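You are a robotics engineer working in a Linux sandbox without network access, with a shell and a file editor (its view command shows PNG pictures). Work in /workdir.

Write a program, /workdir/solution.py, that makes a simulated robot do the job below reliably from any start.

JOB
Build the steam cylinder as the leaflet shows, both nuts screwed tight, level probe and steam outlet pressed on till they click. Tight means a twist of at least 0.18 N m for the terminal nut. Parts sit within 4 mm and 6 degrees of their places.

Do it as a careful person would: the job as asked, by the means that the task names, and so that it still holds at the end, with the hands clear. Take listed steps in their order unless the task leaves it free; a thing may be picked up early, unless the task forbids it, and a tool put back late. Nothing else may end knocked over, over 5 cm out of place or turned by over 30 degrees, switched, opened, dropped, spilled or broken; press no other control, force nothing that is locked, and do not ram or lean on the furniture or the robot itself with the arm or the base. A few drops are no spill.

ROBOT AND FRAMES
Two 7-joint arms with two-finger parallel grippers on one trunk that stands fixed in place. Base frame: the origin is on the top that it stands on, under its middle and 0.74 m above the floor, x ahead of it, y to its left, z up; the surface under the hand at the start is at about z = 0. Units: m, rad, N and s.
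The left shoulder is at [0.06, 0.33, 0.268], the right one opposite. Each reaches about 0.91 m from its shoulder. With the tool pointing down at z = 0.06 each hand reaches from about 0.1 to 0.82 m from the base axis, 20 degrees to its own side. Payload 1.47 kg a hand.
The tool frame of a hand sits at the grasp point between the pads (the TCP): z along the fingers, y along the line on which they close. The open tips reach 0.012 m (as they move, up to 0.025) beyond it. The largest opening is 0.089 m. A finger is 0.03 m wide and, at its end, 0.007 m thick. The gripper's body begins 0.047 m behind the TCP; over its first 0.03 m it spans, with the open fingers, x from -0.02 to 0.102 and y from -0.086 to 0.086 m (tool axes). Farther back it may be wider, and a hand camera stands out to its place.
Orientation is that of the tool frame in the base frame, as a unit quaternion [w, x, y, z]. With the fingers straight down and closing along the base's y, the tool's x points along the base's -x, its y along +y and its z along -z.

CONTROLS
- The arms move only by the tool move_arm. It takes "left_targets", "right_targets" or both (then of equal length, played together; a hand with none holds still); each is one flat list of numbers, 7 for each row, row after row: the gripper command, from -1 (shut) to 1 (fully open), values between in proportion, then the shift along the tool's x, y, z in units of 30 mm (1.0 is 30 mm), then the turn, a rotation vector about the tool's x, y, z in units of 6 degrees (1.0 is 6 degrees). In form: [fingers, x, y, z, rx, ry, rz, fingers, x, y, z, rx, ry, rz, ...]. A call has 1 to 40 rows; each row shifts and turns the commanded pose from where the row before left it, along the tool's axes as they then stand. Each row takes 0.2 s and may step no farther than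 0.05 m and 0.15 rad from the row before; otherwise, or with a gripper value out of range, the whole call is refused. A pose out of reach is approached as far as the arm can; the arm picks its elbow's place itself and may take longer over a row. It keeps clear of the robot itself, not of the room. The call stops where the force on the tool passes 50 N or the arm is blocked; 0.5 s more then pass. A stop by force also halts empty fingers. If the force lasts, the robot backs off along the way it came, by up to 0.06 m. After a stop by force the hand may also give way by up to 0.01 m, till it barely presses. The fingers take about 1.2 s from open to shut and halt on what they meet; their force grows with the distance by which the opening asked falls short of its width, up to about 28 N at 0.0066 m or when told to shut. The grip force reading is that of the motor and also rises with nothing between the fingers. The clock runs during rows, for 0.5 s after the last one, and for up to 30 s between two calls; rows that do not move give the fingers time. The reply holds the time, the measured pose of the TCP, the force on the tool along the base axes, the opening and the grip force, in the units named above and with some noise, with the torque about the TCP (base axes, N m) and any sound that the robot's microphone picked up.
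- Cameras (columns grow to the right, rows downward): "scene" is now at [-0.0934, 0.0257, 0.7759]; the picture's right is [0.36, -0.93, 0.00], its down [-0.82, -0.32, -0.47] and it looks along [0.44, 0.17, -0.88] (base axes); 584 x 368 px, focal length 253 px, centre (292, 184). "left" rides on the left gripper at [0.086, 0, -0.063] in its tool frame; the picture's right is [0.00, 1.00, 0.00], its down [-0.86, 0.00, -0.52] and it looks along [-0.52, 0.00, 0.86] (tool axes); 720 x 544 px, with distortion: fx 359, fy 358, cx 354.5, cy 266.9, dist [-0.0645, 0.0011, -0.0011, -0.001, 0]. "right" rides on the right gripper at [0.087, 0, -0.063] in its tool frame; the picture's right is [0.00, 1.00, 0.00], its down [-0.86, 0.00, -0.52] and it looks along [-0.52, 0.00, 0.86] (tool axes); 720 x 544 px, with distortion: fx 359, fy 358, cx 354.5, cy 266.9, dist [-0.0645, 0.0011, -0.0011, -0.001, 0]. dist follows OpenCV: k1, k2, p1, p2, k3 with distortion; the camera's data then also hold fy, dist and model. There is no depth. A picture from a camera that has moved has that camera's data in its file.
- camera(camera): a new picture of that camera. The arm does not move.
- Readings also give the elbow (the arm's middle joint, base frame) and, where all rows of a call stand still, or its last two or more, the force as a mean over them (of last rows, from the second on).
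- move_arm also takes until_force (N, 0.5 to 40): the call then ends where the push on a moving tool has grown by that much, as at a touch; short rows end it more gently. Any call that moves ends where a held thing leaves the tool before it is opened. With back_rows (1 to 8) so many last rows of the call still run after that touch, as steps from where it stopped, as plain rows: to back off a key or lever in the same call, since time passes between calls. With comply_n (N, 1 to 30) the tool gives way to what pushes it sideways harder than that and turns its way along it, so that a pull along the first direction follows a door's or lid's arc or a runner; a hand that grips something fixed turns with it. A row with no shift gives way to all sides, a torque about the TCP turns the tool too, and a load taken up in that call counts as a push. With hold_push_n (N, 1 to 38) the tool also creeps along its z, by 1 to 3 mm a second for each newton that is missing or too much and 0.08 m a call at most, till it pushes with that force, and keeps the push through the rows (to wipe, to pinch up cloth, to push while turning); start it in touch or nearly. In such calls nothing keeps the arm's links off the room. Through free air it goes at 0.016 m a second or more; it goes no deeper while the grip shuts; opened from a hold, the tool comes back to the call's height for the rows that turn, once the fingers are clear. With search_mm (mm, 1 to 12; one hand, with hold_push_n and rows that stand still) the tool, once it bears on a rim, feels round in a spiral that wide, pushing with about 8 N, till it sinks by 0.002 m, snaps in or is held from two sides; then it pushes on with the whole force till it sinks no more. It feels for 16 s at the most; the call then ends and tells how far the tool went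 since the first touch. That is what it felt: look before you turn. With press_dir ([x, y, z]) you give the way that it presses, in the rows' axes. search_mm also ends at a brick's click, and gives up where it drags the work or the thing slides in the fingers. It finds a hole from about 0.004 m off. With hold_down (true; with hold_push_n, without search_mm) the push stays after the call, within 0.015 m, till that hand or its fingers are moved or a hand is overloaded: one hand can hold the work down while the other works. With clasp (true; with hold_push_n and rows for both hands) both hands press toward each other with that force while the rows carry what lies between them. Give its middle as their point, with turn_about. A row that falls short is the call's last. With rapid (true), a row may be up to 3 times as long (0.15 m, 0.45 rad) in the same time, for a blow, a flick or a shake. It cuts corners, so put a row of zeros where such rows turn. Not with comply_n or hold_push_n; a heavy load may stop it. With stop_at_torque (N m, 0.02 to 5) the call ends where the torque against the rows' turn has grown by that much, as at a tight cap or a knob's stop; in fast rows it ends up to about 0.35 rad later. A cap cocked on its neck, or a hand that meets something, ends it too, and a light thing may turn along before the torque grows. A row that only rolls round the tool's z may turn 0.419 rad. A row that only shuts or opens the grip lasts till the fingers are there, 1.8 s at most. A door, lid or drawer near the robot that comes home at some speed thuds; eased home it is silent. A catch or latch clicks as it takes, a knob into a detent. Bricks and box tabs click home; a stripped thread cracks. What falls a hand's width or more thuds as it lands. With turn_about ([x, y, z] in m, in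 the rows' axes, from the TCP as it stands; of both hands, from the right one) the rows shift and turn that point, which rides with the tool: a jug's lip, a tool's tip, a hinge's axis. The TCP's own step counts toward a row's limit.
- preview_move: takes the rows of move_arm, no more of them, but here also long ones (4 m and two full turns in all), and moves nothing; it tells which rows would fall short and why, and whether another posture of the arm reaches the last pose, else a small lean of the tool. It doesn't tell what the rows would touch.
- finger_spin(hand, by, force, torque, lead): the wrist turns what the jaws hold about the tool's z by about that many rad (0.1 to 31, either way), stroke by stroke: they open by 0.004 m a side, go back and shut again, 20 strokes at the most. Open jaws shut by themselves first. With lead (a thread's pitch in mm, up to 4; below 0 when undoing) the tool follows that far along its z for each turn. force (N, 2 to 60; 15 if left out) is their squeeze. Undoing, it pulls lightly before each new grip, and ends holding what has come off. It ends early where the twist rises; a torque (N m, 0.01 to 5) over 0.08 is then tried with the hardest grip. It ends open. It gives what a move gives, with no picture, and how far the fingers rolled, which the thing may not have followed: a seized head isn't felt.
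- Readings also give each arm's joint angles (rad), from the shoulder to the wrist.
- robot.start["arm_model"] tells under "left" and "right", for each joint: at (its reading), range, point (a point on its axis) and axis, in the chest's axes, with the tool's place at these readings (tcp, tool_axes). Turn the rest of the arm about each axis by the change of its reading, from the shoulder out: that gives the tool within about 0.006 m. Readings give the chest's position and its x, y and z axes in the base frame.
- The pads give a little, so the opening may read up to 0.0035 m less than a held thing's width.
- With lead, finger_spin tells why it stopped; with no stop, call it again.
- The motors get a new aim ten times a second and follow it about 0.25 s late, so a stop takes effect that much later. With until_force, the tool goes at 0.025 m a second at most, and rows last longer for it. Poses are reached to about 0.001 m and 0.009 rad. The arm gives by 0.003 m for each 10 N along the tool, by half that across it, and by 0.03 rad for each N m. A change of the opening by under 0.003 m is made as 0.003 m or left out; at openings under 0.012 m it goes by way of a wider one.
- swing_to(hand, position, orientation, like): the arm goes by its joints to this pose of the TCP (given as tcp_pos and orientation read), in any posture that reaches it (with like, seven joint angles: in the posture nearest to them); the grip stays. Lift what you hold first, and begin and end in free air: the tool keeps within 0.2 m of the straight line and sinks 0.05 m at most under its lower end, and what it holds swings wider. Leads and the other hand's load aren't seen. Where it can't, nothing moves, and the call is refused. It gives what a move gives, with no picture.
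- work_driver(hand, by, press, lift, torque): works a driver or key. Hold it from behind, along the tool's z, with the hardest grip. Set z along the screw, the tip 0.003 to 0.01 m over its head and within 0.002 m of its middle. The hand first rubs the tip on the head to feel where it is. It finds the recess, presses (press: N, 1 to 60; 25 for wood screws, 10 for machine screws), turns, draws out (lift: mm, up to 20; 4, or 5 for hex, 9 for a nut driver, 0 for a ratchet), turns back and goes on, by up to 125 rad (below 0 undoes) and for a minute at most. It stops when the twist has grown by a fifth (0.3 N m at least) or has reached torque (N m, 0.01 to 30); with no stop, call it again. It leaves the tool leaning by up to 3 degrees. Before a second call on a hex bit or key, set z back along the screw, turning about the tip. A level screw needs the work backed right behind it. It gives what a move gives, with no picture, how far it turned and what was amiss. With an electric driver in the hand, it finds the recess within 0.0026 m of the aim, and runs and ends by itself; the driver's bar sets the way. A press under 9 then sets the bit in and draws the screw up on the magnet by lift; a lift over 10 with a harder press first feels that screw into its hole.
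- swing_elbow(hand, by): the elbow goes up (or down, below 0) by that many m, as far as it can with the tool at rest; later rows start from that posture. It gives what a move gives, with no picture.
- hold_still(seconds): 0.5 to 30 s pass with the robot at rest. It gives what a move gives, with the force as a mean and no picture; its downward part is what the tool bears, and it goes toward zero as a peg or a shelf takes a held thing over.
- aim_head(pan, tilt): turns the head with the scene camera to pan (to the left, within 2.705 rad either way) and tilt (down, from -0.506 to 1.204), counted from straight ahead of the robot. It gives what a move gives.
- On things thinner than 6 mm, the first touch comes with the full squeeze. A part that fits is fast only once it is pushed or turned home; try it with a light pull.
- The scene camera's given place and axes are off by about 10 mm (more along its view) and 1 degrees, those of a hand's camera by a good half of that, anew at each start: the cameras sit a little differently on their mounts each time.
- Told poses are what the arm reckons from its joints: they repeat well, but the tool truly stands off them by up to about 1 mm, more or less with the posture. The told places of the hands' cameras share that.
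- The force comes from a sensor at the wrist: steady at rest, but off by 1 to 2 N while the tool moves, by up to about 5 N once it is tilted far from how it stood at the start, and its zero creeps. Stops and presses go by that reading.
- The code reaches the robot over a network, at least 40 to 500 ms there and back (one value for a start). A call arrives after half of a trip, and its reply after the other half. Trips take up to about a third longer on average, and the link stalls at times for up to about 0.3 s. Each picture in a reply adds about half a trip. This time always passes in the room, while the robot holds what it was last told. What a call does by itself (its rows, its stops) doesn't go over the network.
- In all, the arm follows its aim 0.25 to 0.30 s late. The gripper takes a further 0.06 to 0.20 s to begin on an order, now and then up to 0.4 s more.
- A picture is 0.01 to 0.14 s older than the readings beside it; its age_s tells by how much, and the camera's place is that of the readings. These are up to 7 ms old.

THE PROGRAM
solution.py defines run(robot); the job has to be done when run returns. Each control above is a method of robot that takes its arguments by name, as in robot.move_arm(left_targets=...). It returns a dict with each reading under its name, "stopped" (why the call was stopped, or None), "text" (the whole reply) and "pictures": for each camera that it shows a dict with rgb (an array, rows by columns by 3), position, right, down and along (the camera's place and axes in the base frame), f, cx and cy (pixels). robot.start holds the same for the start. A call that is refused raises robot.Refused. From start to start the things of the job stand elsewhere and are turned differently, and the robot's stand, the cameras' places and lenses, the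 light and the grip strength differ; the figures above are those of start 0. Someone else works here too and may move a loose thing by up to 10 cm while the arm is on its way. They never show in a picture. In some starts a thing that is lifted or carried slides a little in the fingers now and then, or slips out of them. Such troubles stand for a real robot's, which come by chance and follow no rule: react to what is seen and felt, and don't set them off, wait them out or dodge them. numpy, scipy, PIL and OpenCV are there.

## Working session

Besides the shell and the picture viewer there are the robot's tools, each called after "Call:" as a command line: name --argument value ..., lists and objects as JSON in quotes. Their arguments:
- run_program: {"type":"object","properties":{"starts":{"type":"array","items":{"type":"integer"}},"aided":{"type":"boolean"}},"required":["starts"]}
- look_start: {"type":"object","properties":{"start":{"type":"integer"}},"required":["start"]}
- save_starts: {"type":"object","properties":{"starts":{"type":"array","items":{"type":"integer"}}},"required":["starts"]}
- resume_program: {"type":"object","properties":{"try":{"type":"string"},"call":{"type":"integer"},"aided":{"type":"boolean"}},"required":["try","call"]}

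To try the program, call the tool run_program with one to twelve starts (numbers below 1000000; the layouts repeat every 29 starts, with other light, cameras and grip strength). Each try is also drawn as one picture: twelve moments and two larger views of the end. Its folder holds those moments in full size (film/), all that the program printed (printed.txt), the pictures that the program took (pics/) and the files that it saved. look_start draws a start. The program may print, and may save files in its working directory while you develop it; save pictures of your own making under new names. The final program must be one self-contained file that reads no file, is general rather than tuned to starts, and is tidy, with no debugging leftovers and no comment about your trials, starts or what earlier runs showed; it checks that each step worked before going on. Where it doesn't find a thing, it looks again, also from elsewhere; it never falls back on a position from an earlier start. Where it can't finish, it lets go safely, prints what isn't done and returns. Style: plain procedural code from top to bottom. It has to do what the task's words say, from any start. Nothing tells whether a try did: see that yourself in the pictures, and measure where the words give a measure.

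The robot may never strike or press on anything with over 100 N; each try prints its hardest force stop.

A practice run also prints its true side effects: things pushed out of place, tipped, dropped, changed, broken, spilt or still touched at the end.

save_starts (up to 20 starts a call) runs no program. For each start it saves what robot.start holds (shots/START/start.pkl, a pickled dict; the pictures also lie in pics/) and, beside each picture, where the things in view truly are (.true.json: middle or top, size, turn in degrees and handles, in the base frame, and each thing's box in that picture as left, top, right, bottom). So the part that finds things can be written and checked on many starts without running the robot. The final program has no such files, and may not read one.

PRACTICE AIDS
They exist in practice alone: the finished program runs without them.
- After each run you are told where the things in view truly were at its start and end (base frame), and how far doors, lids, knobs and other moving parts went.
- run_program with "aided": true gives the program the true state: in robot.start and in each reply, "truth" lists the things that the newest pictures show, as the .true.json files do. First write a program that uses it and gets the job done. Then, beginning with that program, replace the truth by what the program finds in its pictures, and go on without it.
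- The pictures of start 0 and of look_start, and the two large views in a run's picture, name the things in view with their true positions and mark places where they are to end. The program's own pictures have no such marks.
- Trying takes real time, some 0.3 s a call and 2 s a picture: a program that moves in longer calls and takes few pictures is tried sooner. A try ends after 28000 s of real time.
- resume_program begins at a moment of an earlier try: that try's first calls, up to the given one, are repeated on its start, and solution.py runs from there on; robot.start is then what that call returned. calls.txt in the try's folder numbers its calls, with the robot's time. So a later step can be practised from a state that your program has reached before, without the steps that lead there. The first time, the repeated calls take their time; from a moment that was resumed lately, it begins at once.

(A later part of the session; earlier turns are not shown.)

```bash
cd /workdir && cat allmock.sh && (bash allmock.sh > /tmp/allmock.out 2>&1 &) ; cat src/a_head.py src/b_motion.py src/c_solids.py
```

```text
seq 0 28 | xargs -P2 -I{} sh -c 'python3 mock.py {} > /tmp/mock{}.txt 2>&1'
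for i in $(seq 0 28); do echo "$(tail -1 /tmp/mock$i.txt) picks $(grep -c ' w[1-9]' /tmp/mock$i.txt) $(grep -h -E 'Setback|Not done|Error' /tmp/mock$i.txt | head -2 | tr '\n' ' ')"; done
"""Builds the steam cylinder from its kit, in the order of the leaflet.

Lengths are in metres and poses are 4 x 4 matrices in the base frame. Every part is
described by a few tubes and boxes; these serve both to measure its pose from the
edges in the hand cameras' pictures and to keep the grippers clear of it.
"""
from contextlib import suppress
from functools import lru_cache
from itertools import accumulate, islice, product, takewhile

import cv2
import numpy as np
from scipy.ndimage import map_coordinates
from scipy.spatial import KDTree
from scipy.spatial.transform import Rotation

HANDS = ("left", "right")
UP = np.array([0.0, 0.0, 1.0])
FULL_OPENING = 0.0889

ROBOT = {}    # the robot, its arm model and its newest readings
AIM = {}      # commanded pose of each hand
OPENING = {}  # commanded opening of each hand
CLICKS = []   # when the microphone heard something snap home


class Trouble(Exception):
    """A step did not go as planned."""


# ---------------------------------------------------------------- poses

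def shift(x=0.0, y=0.0, z=0.0):
    pose = np.eye(4)
    pose[:3, 3] = x, y, z
    return pose


def turn(vector):
    pose = np.eye(4)
    pose[:3, :3] = cv2.Rodrigues(np.array(vector, float))[0]
    return pose


def nudge(values):
    """The pose for three shifts and three turns, or a pose for each row of such values."""
    values = np.array(values, float)
    pose = np.tile(np.eye(4), values.shape[:-1] + (1, 1))
    pose[..., :3, :3], pose[..., :3, 3] = Rotation.from_rotvec(values[..., 3:6]).as_matrix(), values[..., :3]
    return pose


def about_z(degrees):
    return turn([0, 0, np.radians(degrees)])


def about_y(degrees):
    return turn([0, np.radians(degrees), 0])


def turn_vector(matrix):
    return cv2.Rodrigues(matrix[:3, :3])[0].ravel()


def inverse(pose):
    return np.linalg.inv(pose)


def apply(pose, points):
    return (pose[:3, :3] @ np.transpose(points)).T + pose[:3, 3]


def unit(vectors):
    return vectors / np.maximum(np.linalg.norm(vectors, axis=-1, keepdims=True), 1e-12)


def heading(vector):
    return np.degrees(np.arctan2(vector[1], vector[0]))


def tilt(pose):
    return np.degrees(np.arccos(np.clip(pose[2, 2], -1, 1)))


def wrapped(degrees, period=360):
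    return (degrees + period / 2) % period - period / 2


def is_near(pose, other, distance, degrees):
    return (np.linalg.norm(pose[:3, 3] - other[:3, 3]) < distance
            and np.linalg.norm(turn_vector(inverse(pose) @ other)) < np.radians(degrees))


def hand_pose(point, yaw, lean=0.0):
    """Fingers down at point, the camera looking towards yaw; lean swings the fingers that way."""
    return shift(*point) @ about_z(yaw) @ about_y(180 - lean)


# ---------------------------------------------------------------- arms

def call(control, **arguments):
    reply = getattr(ROBOT["robot"], control)(**arguments)
    ROBOT["now"].update(reply)
    if any(line.startswith("heard") and "snap" in line for line in reply["text"].splitlines()):
        CLICKS.append(reply["time_s"])
    return reply


def other_hand(hand):
    return HANDS[1 - HANDS.index(hand)]


def reading(hand, name):
    return ROBOT["now"][hand + "_" + name]


def tool_pose(hand):
    w, x, y, z = reading(hand, "orientation")
    pose = shift(*reading(hand, "tcp_pos"))
    pose[:3, :3] = Rotation.from_quat([x, y, z, w]).as_matrix()
    return pose


def arm_model(told):
    """The arm in the base frame, with each joint as a twist matrix."""
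    model = {key: np.array(value, float) for key, value in told.items()}
    model["point"] += ROBOT["now"]["chest position"]
    model["tool"] = shift(*(model["tcp"] + ROBOT["now"]["chest position"]))
    model["tool"][:3, :3] = model["tool_axes"].T
    model["twists"] = np.zeros((7, 4, 4))
    model["twists"][:, :3, :3] = np.cross(np.eye(3), model["axis"][:, None])
    model["twists"][:, :3, 3] = np.cross(model["point"], model["axis"])
    return model


def arm_chain(model, joints):
    """For each link the pose that takes it from where the model has it to where these angles put it."""
    change, twists = (joints - model["at"])[:, None, None], model["twists"]
    steps = np.eye(4) + np.sin(change) * twists + (1 - np.cos(change)) * twists @ twists
    return np.array(list(accumulate(steps, np.matmul)))


def solve_arm(model, goal, elbow):
    """Joint angles that put the tool at goal with the third joint at elbow, or None."""
    outward = apply(goal, [0, 0, -0.2]) - model["point"][0]
    joints = np.array([np.radians(heading(outward)) * model["axis"][0, 2], 0.2, elbow, 1.6, 0, 1.3, 0])
    moving = [0, 1, 3, 4, 5, 6]
    for count in range(20):
        links = arm_chain(model, joints)
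        tool, twists = links[6] @ model["tool"], links @ model["twists"] @ inverse(links)
        axes = twists[:, [2, 0, 1], [1, 2, 0]]
        error = np.concatenate([goal[:3, 3] - tool[:3, 3], 0.3 * turn_vector(goal @ inverse(tool))])
        if count == 0:
            joints[6] = error[3:] @ axes[6] / 0.3
        elif np.linalg.norm(error) < 3e-4:
            return wrapped(joints, 2 * np.pi)
        else:
            jacobian = np.hstack([(twists @ tool[:, 3])[:, :3], 0.3 * axes])[moving]
            step = np.linalg.solve(jacobian @ jacobian.T + 2e-5 * np.eye(6), jacobian @ error)
            joints[moving] += step * min(1, 0.5 / max(abs(step).max(), 1e-9))
    return None


def posture(hand, goal):
    """Joint angles that reach goal with the elbow up and well inside the limits, or None."""
    model = ROBOT["arms"][hand]
    for elbow in (0, 0.5, -0.5):
        joints = solve_arm(model, goal, elbow)
        if joints is None or joints[3] < 0.55:
            return None
        if (joints > model["range"][:, 0] + 0.08).all() and (joints < model["range"][:, 1] - 0.08).all() and joints[5] > 0.2:
            return joints
    return None


def poses_between(start, goal, step):
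    """Poses along the straight way, both ends included, at most step apart."""
    travel, spin = goal[:3, 3] - start[:3, 3], turn_vector(inverse(start) @ goal)
    count = int(np.clip(np.ceil(max(np.linalg.norm(travel) / step, np.linalg.norm(spin) / 0.13)), 1, 40))
    return [shift(*(travel * share)) @ start @ turn(spin * share) for share in np.linspace(0, 1, count + 1)]


def rows_to(hand, goal, step):
    """The arguments for move_arm that take the hand straight to goal."""
    poses, rows = poses_between(AIM[hand], goal, step), []
    for before, after in zip(poses, poses[1:]):
        change = inverse(before) @ after
        rows += [np.clip(2 * OPENING[hand] / FULL_OPENING - 1, -1, 1), *change[:3, 3] / 0.03, *turn_vector(change) / np.radians(6)]
    return {hand + "_targets": [float(value) for value in rows]}


def reachable(hand, goal):
    return "every row is in reach" in ROBOT["robot"].preview_move(**rows_to(hand, goal, 0.04))["text"]


def move(hand, goal, step=0.03, **options):
    """Moves in a straight line. With options, a stop is left for the caller to judge."""
    start = AIM[hand]
    reply = call("move_arm", **rows_to(hand, goal, step), **options)
    reached = tool_pose(hand)
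    short = "out of reach" in reply["text"]
    if reply["stopped"] and "until_force" in options and not short:
        way = unit(goal[:3, 3] - start[:3, 3])
        AIM[hand] = shift(*(way * (way @ (reached[:3, 3] - goal[:3, 3])))) @ goal
    elif reply["stopped"] or short or "hold_push_n" in options:
        AIM[hand] = reached
    else:
        AIM[hand] = goal
    if short or (reply["stopped"] and not options):
        raise Trouble("the %s hand was stopped: %s" % (hand, reply["stopped"] or "out of reach"))
    return reply


def settle(hand, goal, tip=(0, 0, 0)):
    """Trims away what the joints' friction leaves between the tool's point tip and its place at goal."""
    for _ in range(3):
        error = apply(goal, tip) - apply(tool_pose(hand), tip)
        if np.linalg.norm(error[:2]) < 0.0003:
            break
        move(hand, shift(*(0.7 * error[:2])) @ AIM[hand])


def jaws(hand, opening):
    OPENING[hand] = opening
    move(hand, AIM[hand])
    return reading(hand, "gripper_width")


def swing(hand, goal):
    """Goes by the joints to goal, through free air. False if the arm cannot take that pose."""
    joints = posture(hand, goal)
    if joints is None:
        return False
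    x, y, z, w = Rotation.from_matrix(goal[:3, :3]).as_quat().tolist()
    try:
        reply = call("swing_to", hand=hand, position=goal[:3, 3].tolist(), orientation=[w, x, y, z],
                     like=joints.tolist())
    except ROBOT["robot"].Refused:
        return False
    AIM[hand] = tool_pose(hand) if reply["stopped"] else goal
    if reply["stopped"]:
        raise Trouble("the %s hand was stopped: %s" % (hand, reply["stopped"]))
    return True


def connect(robot):
    ROBOT.update(robot=robot, now=dict(robot.start), arms={})
    for hand in HANDS:
        ROBOT["arms"][hand] = arm_model(robot.start["arm_model"][hand])
        AIM[hand] = tool_pose(hand)
        OPENING[hand] = reading(hand, "gripper_width")

# ---------------------------------------------------------------- solids

def tube(radius, bottom, top, hole=0, x=0, y=0, edges=True, name=None):
    """An upright tube, given in mm. Without edges it only hides and blocks."""
    return {"round": True, "edges": edges, "name": name, "centre": np.array([x, y, (bottom + top) / 2]) / 1000,
            "size": np.array([radius, radius, (top - bottom) / 2]) / 1000, "hole": hole / 1000}


def box(x0, x1, y0, y1, z0, z1, edges=True, name=None):
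    """A box, given in mm."""
    low, high = np.array([x0, y0, z0]) / 1000, np.array([x1, y1, z1]) / 1000
    return {"round": False, "edges": edges, "name": name, "centre": (low + high) / 2, "size": abs(high - low) / 2}


def placed(solid, pose):
    """The solid moved to a pose that is upright and turned by a multiple of a right angle."""
    return dict(solid, centre=apply(pose, solid["centre"]), size=abs(pose[:3, :3]).round() @ solid["size"])


def top_of(solid):
    return solid["centre"][2] + solid["size"][2]


def distance_to(solid, points):
    """Distance of points from a solid; below zero inside it."""
    local = points - solid["centre"]
    if solid["round"]:
        radial = np.hypot(local[:, 0], local[:, 1])
        side = radial - solid["size"][0]
        if solid["hole"]:
            side = np.maximum(side, solid["hole"] - radial)
        beyond = np.array([side, abs(local[:, 2]) - solid["size"][2]]).T
    else:
        beyond = abs(local) - solid["size"]
    return np.linalg.norm(np.maximum(beyond, 0), axis=1) + np.minimum(beyond.max(axis=1), 0)


def hidden_by(solid, points, eye):
    """Which of the points the solid hides from the eye."""
    local, ray = points - solid["centre"], eye - points + 1e-9
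    size = solid["size"] - 0.00015
    near, far = (-size - local) / ray, (size - local) / ray
    first, last = np.maximum(np.minimum(near, far).max(axis=1), 0), np.minimum(np.maximum(near, far).min(axis=1), 1)
    if not solid["round"] or not (first < last).any():
        return first < last
    square = (ray[:, :2] ** 2).sum(axis=1)
    middle = -(local[:, :2] * ray[:, :2]).sum(axis=1) / square
    miss = (local[:, :2] ** 2).sum(axis=1) / square - middle ** 2
    outer = np.sqrt(np.maximum(size[0] ** 2 / square - miss, 0))
    inner = np.sqrt(np.maximum((solid["hole"] + 0.00015) ** 2 / square - miss, 0)) * (solid["hole"] > 0)
    first, last = np.maximum(first, middle - outer), np.minimum(last, middle + outer)
    return (first < last) & ((first < middle - inner) | (last > middle + inner))


def edges_of(solid, spacing, eye=None):
    """Points along a solid's edges and their directions, with a tube's outline as seen from eye."""
    size, curves = solid["size"], []

    def line(middle, axis):
        count = int(np.clip(2 * size[axis] / spacing, 1, 60))
        direction = np.tile(np.eye(3)[axis], (count, 1))
        curves.append((middle + direction * size[axis] * ((2 * np.arange(count) + 1) / count - 1)[:, None], direction))

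    if solid["round"]:
        for radius in filter(None, (size[0], solid["hole"])):
            angle = np.linspace(0, 2 * np.pi, int(np.clip(6.3 * radius / spacing, 8, 100)), endpoint=False)
            spoke = np.c_[np.cos(angle), np.sin(angle), 0 * angle]
            along = np.c_[-spoke[:, 1], spoke[:, 0], 0 * angle]
            curves += [(radius * spoke + side * size[2] * UP, along) for side in (-1, 1)]
        if eye is None:
            angles = np.linspace(0, 2 * np.pi, int(np.clip(6.3 * size[0] / spacing, 4, 40)), endpoint=False)
        else:
            towards = eye - solid["centre"]
            spread = np.arccos(min(1, size[0] / max(np.hypot(*towards[:2]), 1e-9)))
            angles = np.radians(heading(towards)) + np.array([-spread, spread] if spread else [])
        for angle in angles:
            line(size[0] * np.array([np.cos(angle), np.sin(angle), 0]), 2)
    else:
        for axis in range(3):
            for signs in ((0, -1, -1), (0, -1, 1), (0, 1, -1), (0, 1, 1)):
                line(size * np.roll(signs, axis), axis)
    points, directions = map(np.vstack, zip(*curves))
    return points + solid["centre"], directions


def finger_reach(opening):
    """How far the fingertips stand beyond the TCP; they move on an arc."""
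    return np.sqrt(0.055 ** 2 - (opening / 2 - 0.009) ** 2) - 0.03004


def fingers(opening, closing_to=None):
    """Both fingers in the tool's frame; with closing_to, the room that they sweep."""
    narrow = opening if closing_to is None else closing_to
    inner, outer, tip = 500 * narrow, 500 * opening, 1000 * finger_reach(narrow)
    solids = []
    for side in (-1, 1):
        solids += [box(-15, 15, side * inner, side * (outer + 7), tip - 10, tip),
                   box(-15, 15, side * inner, side * (outer + 13), tip - 44, tip - 10),
                   box(-15, 15, side * (inner + 2), side * (outer + 26), tip - 56, tip - 44),
                   box(-15, 15, side * (inner + 2), side * (outer + 47), -92, tip - 56)]
    return solids


HAND_BODY = [box(-25, 25, -53, 53, -80, -44), box(-37, 37, -53, 53, -150, -80), box(-54, -30, -16, 16, -120, -78),
             box(66, 104, -16, 16, -98, -53), box(30, 66, -8, 8, -125, -78), tube(54, -178, -150), tube(42, -290, -178)]
```

```bash
cd /workdir && cat src/d_kit.py src/e_vision.py
```

```text
# ---------------------------------------------------------------- the kit

BOARD_TOP, LID_TOP = 0.012, 0.148
ON_CYLINDER = 0.125  # a part with its middle above this lies on the cylinder

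# Where the board's holders bear parts; these places are searched first.
HOLDERS = {"electrode": ((0.075, -0.162, 0.11), (0.075, -0.227, 0.11)),
           "washer": ((-0.035, -0.16, 0.024), (-0.035, -0.22, 0.024))}

# Solids in mm. The board and the shell count z from the table, each part from its own bottom.
SOLIDS = {
    "board": [box(-170, 170, -420, 420, 0, 12), tube(11, 12, 48, x=-35, y=-290)]
    + [box(33, 117, y - 9.5, y + 9.5, 12, 50) for y in (-162, -227)]
    + [box(-164, -6, y - 5, y + 5, 12, 22) for y in (165, 215)]
    + [box(-146, -114, y - 4, y + 4, 12, 22) for y in (-30, 30)]
    + [tube(7, 12, 21, x=-35, y=y) for y in (-160, -220)]
    + [box(-80, 80, -80, 80, 12, 20, edges=False)],
    "shell": [tube(80.7, 133, 149, hole=76.1, name="rim"), tube(76.4, 131, 137.4, hole=68),
              tube(18.9, 24, 43.2, hole=15.7, name="socket"),
              box(-34.5, 34.5, 44.1, 56, 24, 53.5, name="slot"), box(-34.5, 34.5, -56, -44.1, 24, 53.5, name="slot"),
              tube(74, 12, 132, hole=67.5, edges=False), tube(68, 12, 24, edges=False)],
    "leaflet": [box(0, 1, -210, 210, 0, 297), box(1, 170, -210, 210, 0, 297, edges=False)],
    "strainer": [tube(15.1, 2.5, 85.5), tube(6.4, 85.5, 107, name="peg"), tube(13, 0, 2.5, edges=False)],
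    "electrode": [tube(6.65, 78.5, 117.2, name="collar"), tube(2.85, 117.2, 159.4, name="stud"), box(-1.1, 1.1, -30, 30, 0, 86.4)],
    "bar": [box(-13, 13, -63, 63, 0, 10)] + [tube(9.4, 9.9, 10, y=y) for y in (-50, 0, 50)],
    "gasket": [tube(75.5, 0, 4.9, hole=68.8)],
    "lid": [tube(75.6, 0, 5.6), tube(12, 5.6, 24, hole=8.8, name="boss"), tube(8.9, 5.6, 13.7, hole=4.8, x=-48, name="boss")]
    + [tube(10.8, 5.6, 19.6, hole=3.4, y=y) for y in (-50, 50)],
    "washer": [tube(12, 0, 4.7, hole=3.7)],
    "nut": [tube(12.8, 4, 14, hole=3.1), tube(7.4, 0, 4, hole=3.9)],
    "probe": [tube(8, 34.5, 55.8), tube(2.4, 0.3, 34.5)],
    "outlet": [tube(16.9, 15, 18.5, hole=8.5), tube(16.7, 0, 15, hole=13.2), tube(11.4, 18.5, 45.8, hole=8.5)],
}

SYMMETRY = {"bar": 180, "electrode": 180, "lid": 360}  # the other parts are round

# Colours against the shell's white, as ranges of log(red / green), log(blue / green) and log(green).
COLOURS = {
    "strainer": [((-2.0, -0.22), (-2.0, -0.15), (-3.0, 0.3))],
    "plate": [((-0.1, 0.1), (-0.08, 0.2), (-2.8, 0.0))],
    "bar": [((0.35, 0.75), (-2.0, -0.33), (-1.3, 0.1))],
    "gasket": [((0.55, 2.0), (-0.45, 0.1), (-2.2, -0.3))],
    "lid": [((-0.07, 0.07), (-0.07, 0.07), (-0.36, 0.6))],
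    "washer": [((-0.1, 0.12), (-0.08, 0.2), (-2.8, -0.55))],
    "nut": [((0.05, 0.42), (-1.5, -0.5), (-2.0, 0.6)), ((-0.1, 0.42), (-1.5, -0.15), (0.1, 1.0))],
    "probe": [((0.05, 0.42), (-5.0, -0.75), (-1.6, 0.5))],
    "outlet": [((-0.4, -0.04), (0.03, 0.4), (-3.0, -0.4))],
}

# Inner and outer radius of the patch of colour that a part makes from above.
PATCHES = {"strainer": (0, 0.018), "plate": (0, 0.035), "bar": (0, 0.05), "gasket": (0.066, 0.078), "lid": (0, 0.072),
           "washer": (0, 0.012), "nut": (0, 0.012), "probe": (0, 0.01), "outlet": (0, 0.018)}
SPANS = {"strainer": 0.03, "electrode": 0.065, "bar": 0.02}  # how far the part's middle can be from the patch's

# How a part can lie, as tilt and the step in which to try headings; then the tilts it takes across an edge.
RESTS = {
    "strainer": (((0, 360), (90, 6)), ()),
    "electrode": (((94, 5),), ()),
    "bar": (((0, 5),), ()),
    "gasket": (((0, 360),), ()),
    "lid": (((0, 6),), ()),
    "washer": (((0, 360), (90, 15)), ()),
    "nut": (((0, 360), (180, 360), (90, 20)), ((62, 20), (118, 20), (25, 30), (155, 30))),
    "probe": (((90, 10),), ((77, 10), (103, 10))),
    "outlet": (((101, 12), (0, 360), (180, 360)), ((77, 12), (125, 12))),
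}


# The leaflet's order: each part with the place of its bottom in the cylinder's frame, in mm, and its turn.
STEPS = [("strainer", 0, 0, 24, 0), ("electrode", 0, 50, 24, 90), ("electrode", 0, -50, 24, 90), ("bar", 0, 0, 112, 0),
         ("gasket", 0, 0, 137, 0), ("lid", 0, 0, 142, 0), ("washer", 0, 50, 162, 0), ("washer", 0, -50, 162, 0),
         ("nut", 0, 50, 167, 0), ("nut", 0, -50, 167, 0), ("probe", -48, 0, 122, 0), ("outlet", 0, 0, 150, 0)]

# How high above its place a part is let go.
LET_GO = {"gasket": 0.0115, "nut": 0.006, "probe": 0.023, "outlet": 0.001}

# How high above its first guide a part is held for a last look, where it can slide far in the fingers.
HOVER = {"electrode": 0.036}

# What a part has to find on its way down, from the top.
GUIDES = {"strainer": ("socket",), "electrode": ("slot",), "bar": ("stud", "collar", "peg"), "gasket": ("rim",),
          "lid": ("stud", "rim"), "washer": ("stud",), "nut": ("stud",), "probe": ("boss",), "outlet": ("boss",)}

PINS = ("stud", "collar", "peg")  # these may lean

NUT_WIDTH, PITCH, TIGHT_TORQUE = 0.0256, 0.001, 0.25

# ---------------------------------------------------------------- measuring in pictures

MOUNT = {hand: np.eye(4) for hand in HANDS}  # true camera pose in the frame of the told one
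WHITE = {}                                   # the shell's colour as each camera sees it


def edge_field(image, blur):
    """For each pixel a complex number: twice the angle of the edge there, and how clear it is."""
    smooth = cv2.GaussianBlur(image, (0, 0), blur)
    across, down = cv2.Sobel(smooth, -1, 1, 0) / 8, cv2.Sobel(smooth, -1, 0, 1) / 8
    xx, yy, xy = (cv2.GaussianBlur(p.sum(axis=2), (0, 0), blur) for p in (across ** 2, down ** 2, across * down))
    floor = (0.035 * smooth.mean(axis=2) + 1.5) ** 2 / blur
    return ((xx - yy + 2j * xy) / (xx + yy + floor)).astype(np.complex64)


def make_view(hand, picture, tool, opening):
    told = shift(*picture["position"])
    told[:3, :3] = Rotation.from_matrix(np.array([picture[k] for k in ("right", "down", "along")]).T).as_matrix()
    image = picture["rgb"].astype(np.float32)
    return {"hand": hand, "told": told, "tool": tool, "opening": opening, "lens": picture,
            "image": cv2.GaussianBlur(image, (0, 0), 0.7), "sharp": edge_field(image, 0.8), "soft": edge_field(image, 1.6)}


def look(hand):
    picture = call("camera", camera=hand)["pictures"][hand]
    return make_view(hand, picture, tool_pose(hand), reading(hand, "gripper_width"))


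def camera_pose(view):
    return view["told"] @ MOUNT[view["hand"]]


def project(view, points, pose=np.eye(4)):
    """Pixels of a body's points; given many poses of the body, a row of them for each."""
    lens, pose = view["lens"], inverse(camera_pose(view)) @ pose
    x, y, depth = np.moveaxis(points @ pose[..., :3, :3].swapaxes(-1, -2) + pose[..., None, :3, 3], -1, 0)
    x, y = x / np.maximum(depth, 1e-3), y / np.maximum(depth, 1e-3)
    k1, k2, p1, p2, k3 = lens["dist"]
    square = np.minimum(x * x + y * y, 3)
    gain = 1 + square * (k1 + square * (k2 + square * k3))
    return np.stack([lens["f"] * (x * gain + 2 * p1 * x * y + p2 * (square + 2 * x * x)) + lens["cx"],
                     lens["fy"] * (y * gain + p1 * (square + 2 * y * y) + 2 * p2 * x * y) + lens["cy"]], axis=-1)


def in_picture(view, pixels):
    rows, columns = view["sharp"].shape
    return (pixels[..., 0] > 3) & (pixels[..., 0] < columns - 4) & (pixels[..., 1] > 3) & (pixels[..., 1] < rows - 4)


def in_sight(view, points, others):
    """Which base frame points are neither outside the picture nor behind the fingers or the others."""
    seen = in_picture(view, project(view, points))
    for solids, pose in [(fingers(view["opening"] + 0.0005), view["tool"])] + others:
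        back = inverse(pose)
        local, eye = apply(back, points[seen]), apply(back, camera_pose(view)[:3, 3])
        seen[seen] = ~np.any([hidden_by(solid, local, eye) for solid in solids], axis=0)
    return seen


def outline(view, solids, pose, others):
    """The body's edge points that the view shows, in the body's frame, and the edges' normals in the picture."""
    eye = apply(inverse(pose), camera_pose(view)[:3, 3])
    spacing = 4 * np.linalg.norm(eye - solids[0]["centre"]) / view["lens"]["f"]
    points, directions = map(np.vstack, zip(*[edges_of(s, spacing, eye) for s in solids if s["edges"]]))
    seen = in_sight(view, apply(pose, points), [(solids, pose)] + others)
    points, directions = points[seen], directions[seen]
    along = unit(project(view, points + 1e-4 * directions, pose) - project(view, points, pose))
    return points, np.c_[-along[:, 1], along[:, 0]]


def sample(image, pixels):
    column, row = np.moveaxis(np.rint(pixels).astype(int), -1, 0)
    return image[np.clip(row, 0, image.shape[0] - 1), np.clip(column, 0, image.shape[1] - 1)]


def agreement(view, field, pixels, normals):
    """Per point, from -1 to 1: whether the picture has an edge there that runs the same way."""
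    return (sample(view[field], pixels) * (normals[:, 0] - 1j * normals[:, 1]) ** 2).real * in_picture(view, pixels)


def edge_share(views, solids, pose, others, changes):
    """How well the body's edges match the pictures after each of these small changes of its pose."""
    total, count = 0, 5
    for view in views:
        points, normals = outline(view, solids, pose, others)
        keep = slice(None, None, 1 + len(points) // 150)
        total = total + agreement(view, "soft", project(view, points[keep], changes @ pose), normals[keep]).sum(axis=1)
        count += len(points[keep])
    return total / count


def scan(views, solids, pose, span, others, plane=np.eye(3)[:2]):
    """Slides the body in the plane, up to span either way, to where its edges match best. Gives score and pose."""
    nearest = min(np.linalg.norm(camera_pose(view)[:3, 3] - pose[:3, 3]) for view in views)
    steps = np.linspace(-span, span, 2 * int(span / (0.008 * nearest)) + 3)
    changes = nudge(np.array(list(product(steps, steps))) @ np.c_[plane, 0 * plane])
    scores = edge_share(views, solids, pose, others, changes)
    return scores.max(), changes[np.argmax(scores)] @ pose


def nearest_edges(view, pixels, normals, reach):
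    """How far along each normal the picture's edge lies, and how much to trust it."""
    steps = np.arange(-reach - 1, reach + 1.01, 0.5)
    places = pixels[:, None] + steps[:, None] * normals[:, None]
    profile = np.stack([map_coordinates(view["image"][..., k], [places[..., 1], places[..., 0]], order=1, mode="nearest")
                        for k in range(3)], axis=-1)
    slope = np.linalg.norm(profile[:, 2:] - profile[:, :-2], axis=2)
    before, at, after, steps = slope[:, :-2], slope[:, 1:-1], slope[:, 2:], steps[2:-2]
    merit = np.sqrt(at) * (at > before) * (at >= after) * np.exp(-(steps / reach) ** 2)
    pick = np.arange(len(pixels)), np.argmax(merit, axis=1)
    bend = np.minimum(before[pick] - 2 * at[pick] + after[pick], -1e-6)
    found = steps[pick[1]] + np.clip(0.25 * (before[pick] - after[pick]) / bend, -0.3, 0.3)
    clear = agreement(view, "sharp", pixels + found[:, None] * normals, normals)
    return found, np.maximum(clear, 0) * (merit[pick] > 0)


def adjust(views, things, poses_for, spreads, others, reaches=(5, 3, 2, 2)):
    """Finds the values, each within about its spread of zero, for which the things' edges fit the views.

    Each thing is a list of solids, and poses_for(values, view) lists their poses. Gives the values and a score up to 1.
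    """
    spreads = np.array(spreads, float)
    scaled, score = np.zeros(len(spreads)), 0.0
    for reach in reaches:
        gaps, trusts, slopes = [], [], []
        for view in views:
            placed = list(zip(things, poses_for(scaled * spreads, view)))
            varied = np.array([poses_for((scaled + 0.01 * way) * spreads, view) for way in np.eye(len(spreads))])
            for k, (solids, pose) in enumerate(placed):
                points, normals = outline(view, solids, pose, others + placed[:k] + placed[k + 1:])
                pixels = project(view, points, pose)
                gap, trust = nearest_edges(view, pixels, normals, reach)
                gaps.append(gap)
                trusts.append(trust)
                slopes.append(((project(view, points, varied[:, k]) - pixels) * normals).sum(axis=2).T / 0.01)
        gaps, trusts, slopes = np.concatenate(gaps), np.concatenate(trusts), np.vstack(slopes)
        step = np.zeros(len(spreads))
        for _ in range(6):
            weights = trusts / (1 + ((gaps - slopes @ step) / (0.3 * reach)) ** 2)
            step = np.linalg.solve((slopes.T * weights) @ slopes + np.eye(len(spreads)), (slopes.T * weights) @ gaps - scaled)
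        scaled = scaled + step
        score = (trusts * np.exp(-((gaps - slopes @ step) / 0.9) ** 2)).sum() / (len(gaps) + 5)
    return scaled * spreads, score


def refine(views, solids, pose, spreads, others, frame=None):
    """Fits a body's pose; spreads are three shifts in mm and three turns in degrees, along the frame's axes."""
    frame = shift(*apply(pose, solids[0]["centre"])) if frame is None else frame
    rest = inverse(frame) @ pose
    spreads = np.r_[np.array(spreads[:3]) / 1000, np.radians(spreads[3:])]
    values, score = adjust(views, [solids], lambda values, view: [frame @ nudge(values) @ rest], spreads, others)
    return score, frame @ nudge(values) @ rest


def follow(views, solids, pose, span, spreads, others):
    """Finds a body that has shifted sideways by up to span. Gives score and pose."""
    return refine(views, solids, scan(views, solids, pose, span, others)[1], spreads, others)
```

```bash
cd /workdir && cat src/f_find.py
```

```text
# ---------------------------------------------------------------- finding the parts

SCENE = {name: shift(z=-2) for name in ("board", "shell", "leaflet")}  # their poses; far out of the way until they are found
BUILT = []   # solids of the cylinder as far as it is built
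LOOSE = []   # the parts still to be fitted: {"kind", "pose"}

RANDOM = np.random.default_rng(0)
TURNS = np.array([about_z(angle) for angle in range(0, 360, 15)])
CERTAIN, SURE, PLAUSIBLE = 0.42, 0.3, 0.2                 # scores of a fit
LEVEL, TIPPED = (3, 3, 0.7, 0.1, 0.1, 4), (3, 3, 2, 5, 5, 5)  # how far a fit may stray, in mm and degrees


def bodies(*without):
    """Everything known that can hide or obstruct a part, as solids and pose."""
    return [(BUILT, SCENE["shell"]), (SOLIDS["board"], SCENE["board"]), (SOLIDS["leaflet"], SCENE["leaflet"])] + [
        (SOLIDS[part["kind"]], part["pose"]) for part in LOOSE if not any(part is other for other in without)]


def surface(solids, spacing=0.004):
    return np.vstack([edges_of(solid, spacing)[0] for solid in solids])


def middle(kind, pose):
    return apply(pose, SOLIDS[kind][0]["centre"])


def blockers(views, point, reach, without=None):
    """Those solids that lie near enough to the lines of sight to hide something within reach of the point."""
    lines = np.vstack([np.linspace(point, camera_pose(view)[:3, 3], 40) for view in views])
    near = [([solid for solid in solids if distance_to(solid, apply(inverse(pose), lines)).min() < reach + 0.006], pose)
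            for solids, pose in bodies(without)]
    return [body for body in near if body[0]]


def coloured(view, kind, pixels):
    red, green, blue = np.moveaxis(np.log((sample(view["image"], pixels) + 1) / WHITE[view["hand"]]), -1, 0)
    values, ranges = np.stack([red - green, blue - green, green], axis=-1)[..., None, :], np.array(COLOURS[kind])
    return ((values > ranges[..., 0]) & (values < ranges[..., 1])).all(axis=-1).any(axis=-1)


def colour_share(views, kind, pose, others, changes=np.eye(4)):
    """How much of the part would show its colour at this pose, or after each of these small changes of it."""
    if kind not in COLOURS:
        return 1.0
    core = dict(SOLIDS[kind][0])
    core["size"] = np.maximum(core["size"] - 0.003, 0.001)
    if core["round"] and core["hole"]:
        core["hole"] += 0.003
    points = surface([core])
    points = points[::1 + len(points) // 100]
    hits = np.hstack([coloured(view, kind, project(view, points[in_sight(view, apply(pose, points), others)], changes @ pose))
                      for view in views])
    return hits.sum(axis=-1) / (hits.shape[-1] + 1)


def resting(kind, point, level, part_tilt, part_heading):
    """The pose of a part that rests on this level with its middle over the point."""
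    pose = about_z(part_heading) @ about_y(part_tilt)
    lowest = apply(pose, surface(SOLIDS[kind], 0.002))[:, 2].min()
    return shift(*(point[:2] - middle(kind, pose)[:2]), level - lowest) @ pose


def supports():
    """What a part can lie on besides the table, as solids and pose."""
    return [([solid for solid in SOLIDS["board"] if solid["edges"]], SCENE["board"]), (BUILT, SCENE["shell"])]


def levels_near(point):
    """Heights of the surfaces near the point that a part could rest on."""
    aloft = int(point[2] > ON_CYLINDER)
    solids, pose = supports()[aloft]
    local = apply(inverse(pose), point)
    levels = [top_of(solid) for solid in solids if aloft * ON_CYLINDER < top_of(solid) < LID_TOP + 0.003
              and distance_to(solid, np.array([[*local[:2], solid["centre"][2]]]))[0] < 0.03 + 0.05 * aloft]
    if not levels or (abs(local[:2]) > SOLIDS["board"][0]["size"][:2] - 0.02).any():
        levels.append(0.0)
    return sorted(set(np.round(levels, 4)))


def rests_near(kind, point):
    """Poses in which the part could rest near the point, each with how far its fit may stray."""
    stands = apply(SCENE["board"], HOLDERS["electrode"])
    if kind == "electrode" and np.linalg.norm(stands[:, :2] - point[:2], axis=1).min() < 0.012:
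        stand = shift(*point[:2], BOARD_TOP) @ about_z(heading(SCENE["board"][:3, 1]))
        return [(stand @ about_y(lean), (3, 3, 0.5, 1, 0.3, 1)) for lean in np.arange(-2.4, 2.5, 0.8)]
    level_rests, edge_rests = RESTS[kind]
    levels, rests, axis = levels_near(point), [], shift(*point[:2])
    for level in levels:
        for part_tilt, step in level_rests + (edge_rests if level < levels[-1] else ()):
            first = resting(kind, point, level, part_tilt, 0)
            spreads = LEVEL if (part_tilt, step) in level_rests else TIPPED
            rests += [(axis @ about_z(angle) @ inverse(axis) @ first, spreads) for angle in range(0, SYMMETRY.get(kind, 360), step)]
    return rests


def support_gap(kind, pose):
    """How far the part, at this pose, would float above its support; below zero it would sink into it."""
    points = apply(pose, surface(SOLIDS[kind], 0.003))
    gaps = [distance_to(solid, apply(inverse(frame), points)).min() for solids, frame in supports() for solid in solids]
    return min(points[:, 2].min(), *gaps)


def by_colour(views, kind, fit, others):
    """The fit, with its score lowered where its colour is wrong."""
    score, pose = fit
    return score * min(1, 0.4 + 1.2 * colour_share(views, kind, pose, others)), pose


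def judged(views, kind, fit, others):
    """The fit of a loose part, with its score lowered where its colour or its support is wrong."""
    score, pose = by_colour(views, kind, fit, others)
    if kind != "electrode" or tilt(pose) > 10:
        score *= np.exp(-(max(0, abs(support_gap(kind, pose)) - 0.0015) / 0.003) ** 2)
    return score, pose


def weakest_match(views, solids, pose, others):
    """How well the body's edges match in the direction in which they do worst; a mere straight line fails this."""
    matched, count = 0, 2
    for view in views:
        points, normals = outline(view, solids, pose, others)
        weights = (unit(normals @ camera_pose(view)[:2, :2].T) @ TURNS[:12, :2, 0].T) ** 4
        matched = matched + agreement(view, "sharp", project(view, points, pose), normals) @ weights
        count = count + weights.sum(axis=0)
    return (matched / count).min()


def ranked(fits):
    return sorted(fits, key=lambda fit: -fit[0])


def best(fits):
    return ranked(fits)[0]


def shaken(views, kind, pose, others):
    """The pose of a part that may lie askew: tries random changes of its pose and narrows them down round the best."""
    spread = np.diag([0.012] * 3 + [0.25] * 3) ** 2
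    for _ in range(12):
        values = np.vstack([np.zeros(6), RANDOM.multivariate_normal(np.zeros(6), spread, 1000)])
        centre = shift(*middle(kind, pose))
        changes = centre @ nudge(values) @ inverse(centre)
        merits = edge_share(views, SOLIDS[kind], pose, others, changes) + colour_share(views, kind, pose, others, changes) / 2
        elite = np.argsort(-merits)[:25]
        pose, apart = changes[elite[0]] @ pose, values[elite] - values[elite[0]]
        spread = 0.15 * spread + 0.7 * apart.T @ apart / len(apart)
    return pose


def identify(views, kind, point, span, part=None):
    """Finds how a part lies within span of the point; for a known part it tries harder. Gives score and pose."""
    views = [view for view in views if in_picture(view, project(view, point)).all()]
    if not views:
        return 0.0, None
    views, solids = sorted(views, key=lambda view: np.linalg.norm(camera_pose(view)[:3, 3] - point))[:3], SOLIDS[kind]
    others = blockers(views, point, span + np.linalg.norm(surface(solids) - solids[0]["centre"], axis=1).max(), part)

    def fitted(judge, pose, spreads):
        score, pose = judge(views, kind, refine(views, solids, pose, spreads, others), others)
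        return min(score, 1.3 * weakest_match(views, solids, pose, others)), pose

    def merit(fit):
        """Of two poses that fit about equally well, the one that explains more edges is right."""
        return fit[0] * sum(len(outline(view, solids, fit[1], others)[0]) for view in views) ** 0.4

    rough = ranked(scan(views, solids, pose, span, others) + (spreads,) for pose, spreads in rests_near(kind, point))
    likely = ranked(judged(views, kind, fit[:2], others) + fit[2:] for fit in rough[:24])[:6]
    fit = max((fitted(judged, pose, spreads) for _, pose, spreads in likely), key=merit)
    if part is not None and fit[0] < CERTAIN:
        starts = [part["pose"], fit[1]] * 2 + [guess[1] for guess in likely]
        _, pose = max((fitted(by_colour, shaken(views, kind, pose, others), TIPPED) for pose in starts), key=merit)
        other = max((fitted(by_colour, pose @ about_z(angle), TIPPED) for angle in range(0, SYMMETRY.get(kind, 1), 6)), key=merit)
        if other[0] > SURE and merit(other) > 1.25 * merit(fit) and abs(support_gap(kind, other[1])) < 0.012:
            return other
    return fit


def patches(views, kind, count):
    """The places on and round the board, and on the cylinder, where the kind's colour is thickest."""
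    cell = 0.0025
    x, y = np.meshgrid(np.arange(-0.33, 0.385, cell), np.arange(-0.445, 0.445, cell))
    points = apply(SCENE["board"], np.c_[x.ravel(), y.ravel(), np.full(x.size, 0.024)])
    points[np.linalg.norm(points[:, :2] - SCENE["shell"][:2, 3], axis=1) < 0.078, 2] = LID_TOP + 0.007
    for view in views:
        view.setdefault("ground", in_sight(view, points, [(SOLIDS["shell"], SCENE["shell"])]))
    votes = sum(coloured(view, kind, project(view, points)) & view["ground"] for view in views) / (sum(view["ground"] for view in views) + 0.3)
    inner, outer = PATCHES[kind]
    steps = np.arange(-int(1.6 * outer / cell), int(1.6 * outer / cell) + 1) * cell
    radius = np.hypot(steps, steps[:, None])
    inside, around = (radius >= inner) & (radius <= outer), radius > 1.3 * outer
    strength = cv2.filter2D(votes.reshape(x.shape), -1, inside / inside.sum() - 0.7 * around / around.sum()).ravel()
    found = []
    while len(found) < count and strength.max() > 0.06:
        found.append(points[np.argmax(strength)])
        strength[np.linalg.norm(points - found[-1], axis=1) < 2 * outer] = 0
    return found


def coloured_room(views, kind):
    """The points over and round the board at which most of the views see the kind's colour."""
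    points = apply(SCENE["board"], np.mgrid[-0.25:0.3:0.004, -0.445:0.445:0.004, 0:0.26:0.004].reshape(3, -1).T)
    votes = sum(coloured(view, kind, project(view, points)) for view in views)
    points, votes = points[votes >= 3], votes[votes >= 3]
    return points[votes > 0.7 * sum(in_sight(view, points, [(BUILT, SCENE["shell"])]) for view in views)]


def askew(views, kind):
    """Fits for a part that hangs or leans, from those of many random poses that best fill the room of its colour."""
    cloud, core, others = coloured_room(views, kind), surface(SOLIDS[kind][:1], 0.02), bodies()
    if len(cloud) < 20:
        return []
    turns = Rotation.random(80000, RANDOM).as_matrix()
    turns = turns[turns[:, 2, 2] > -0.2]
    places = RANDOM.choice(cloud, len(turns)) - (turns @ RANDOM.choice(core, len(turns))[..., None])[..., 0]
    gaps, _ = KDTree(cloud).query(core @ turns.swapaxes(1, 2) + places[:, None], distance_upper_bound=0.02)
    fits = []
    for k in np.argsort(np.minimum(gaps, 0.02).sum(axis=1))[:5]:
        pose = shaken(views, kind, shift(*places[k]) @ turn(turn_vector(turns[k])), others)
        fits.append(by_colour(views, kind, refine(views, SOLIDS[kind], pose, TIPPED, others), others))
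    return ranked(fits)[:2]


def leads(views, kind, count):
    """Scores and poses of what looks like such a part in these views, the most likely first."""
    def fits_at(places, span):
        return [fit for fit in ranked(identify(views, kind, place, span) for place in places) if fit[0] > 0.08]

    if kind in HOLDERS:
        yield from fits_at(apply(SCENE["board"], HOLDERS[kind]), 0.004)
    yield from fits_at(patches(views, "plate" if kind == "electrode" else kind, count + 3), SPANS.get(kind, 0.012))
    if kind in ("strainer", "bar", "gasket"):
        yield from askew(views, kind)


def find_shell(views):
    """Searches the whole work area for the shell's rim. Gives score and pose."""
    return best(scan(views, SOLIDS["shell"][:2], shift(x, y), 0.04, [])
                for x in np.arange(0.24, 0.53, 0.07) for y in np.arange(-0.2, 0.45, 0.07))


def find_leaflet(views):
    """Measures where the leaflet leans behind the board. If that fails, it is taken to stand well into the work area."""
    expected = SCENE["board"] @ shift(0.188, 0.22, 0.005) @ about_y(30)
    score, pose = follow(views, SOLIDS["leaflet"], expected, 0.07, (3, 3, 0.5, 0.1, 0.5, 2), [(BUILT, SCENE["shell"])])
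    SCENE["leaflet"] = pose if score > CERTAIN else shift(y=-0.05) @ expected


def fit_mount(hand, views, names):
    """Adjusts how the camera sits on the hand, together with the named things' places. Gives the score."""
    def poses(values):
        return [SCENE[name] @ nudge([x, y, 0, 0, 0, angle]) for name, (x, y, angle) in zip(names, values[6:].reshape(-1, 3))]

    def poses_for(values, view):
        return camera_pose(view) @ inverse(nudge(values)) @ inverse(camera_pose(view)) @ poses(values)

    spreads = [0.004] * 3 + [0.01] * 3 + [0.003, 0.003, 0.03] * len(names)
    values, score = adjust(views, [SOLIDS[name] for name in names], poses_for, spreads, [], (5, 4, 3, 3, 2, 2))
    MOUNT[hand] = MOUNT[hand] @ nudge(values)
    SCENE.update(zip(names, poses(values)))
    return score


def calibrate(hand, round_views, far_views):
    """Measures the camera's mount, the shell and the board, from views all round the shell and others. Gives the score."""
    rows, places = [], []
    for view in round_views:
        _, pose = best(scan([view], SOLIDS["shell"], shift(z=z) @ SCENE["shell"], 0.024, []) for z in np.linspace(-0.016, 0.016, 9))
        places.append(pose[:3, 3])
        rows.append(np.c_[-camera_pose(view)[:3, :3], np.eye(3)[:, :2]])
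    rough = np.linalg.lstsq(np.vstack(rows), np.concatenate(places), rcond=None)[0]
    MOUNT[hand] = MOUNT[hand] @ shift(*rough[:3])
    SCENE["shell"] = shift(*rough[3:])
    score = fit_mount(hand, round_views, ["shell"])
    _, SCENE["board"] = best(scan(round_views, SOLIDS["board"], SCENE["shell"] @ about_z(angle), 0.006, [(SOLIDS["shell"], SCENE["shell"])])
                             for angle in np.arange(-5, 5.1, 0.5))
    fit_mount(hand, round_views + far_views, ["shell", "board"])
    rim = apply(SCENE["shell"], edges_of(tube(78.4, 148.9, 149), 0.01)[0])
    WHITE[hand] = np.median(np.vstack([sample(view["image"], project(view, rim)) for view in round_views]), axis=0)
    return score
```

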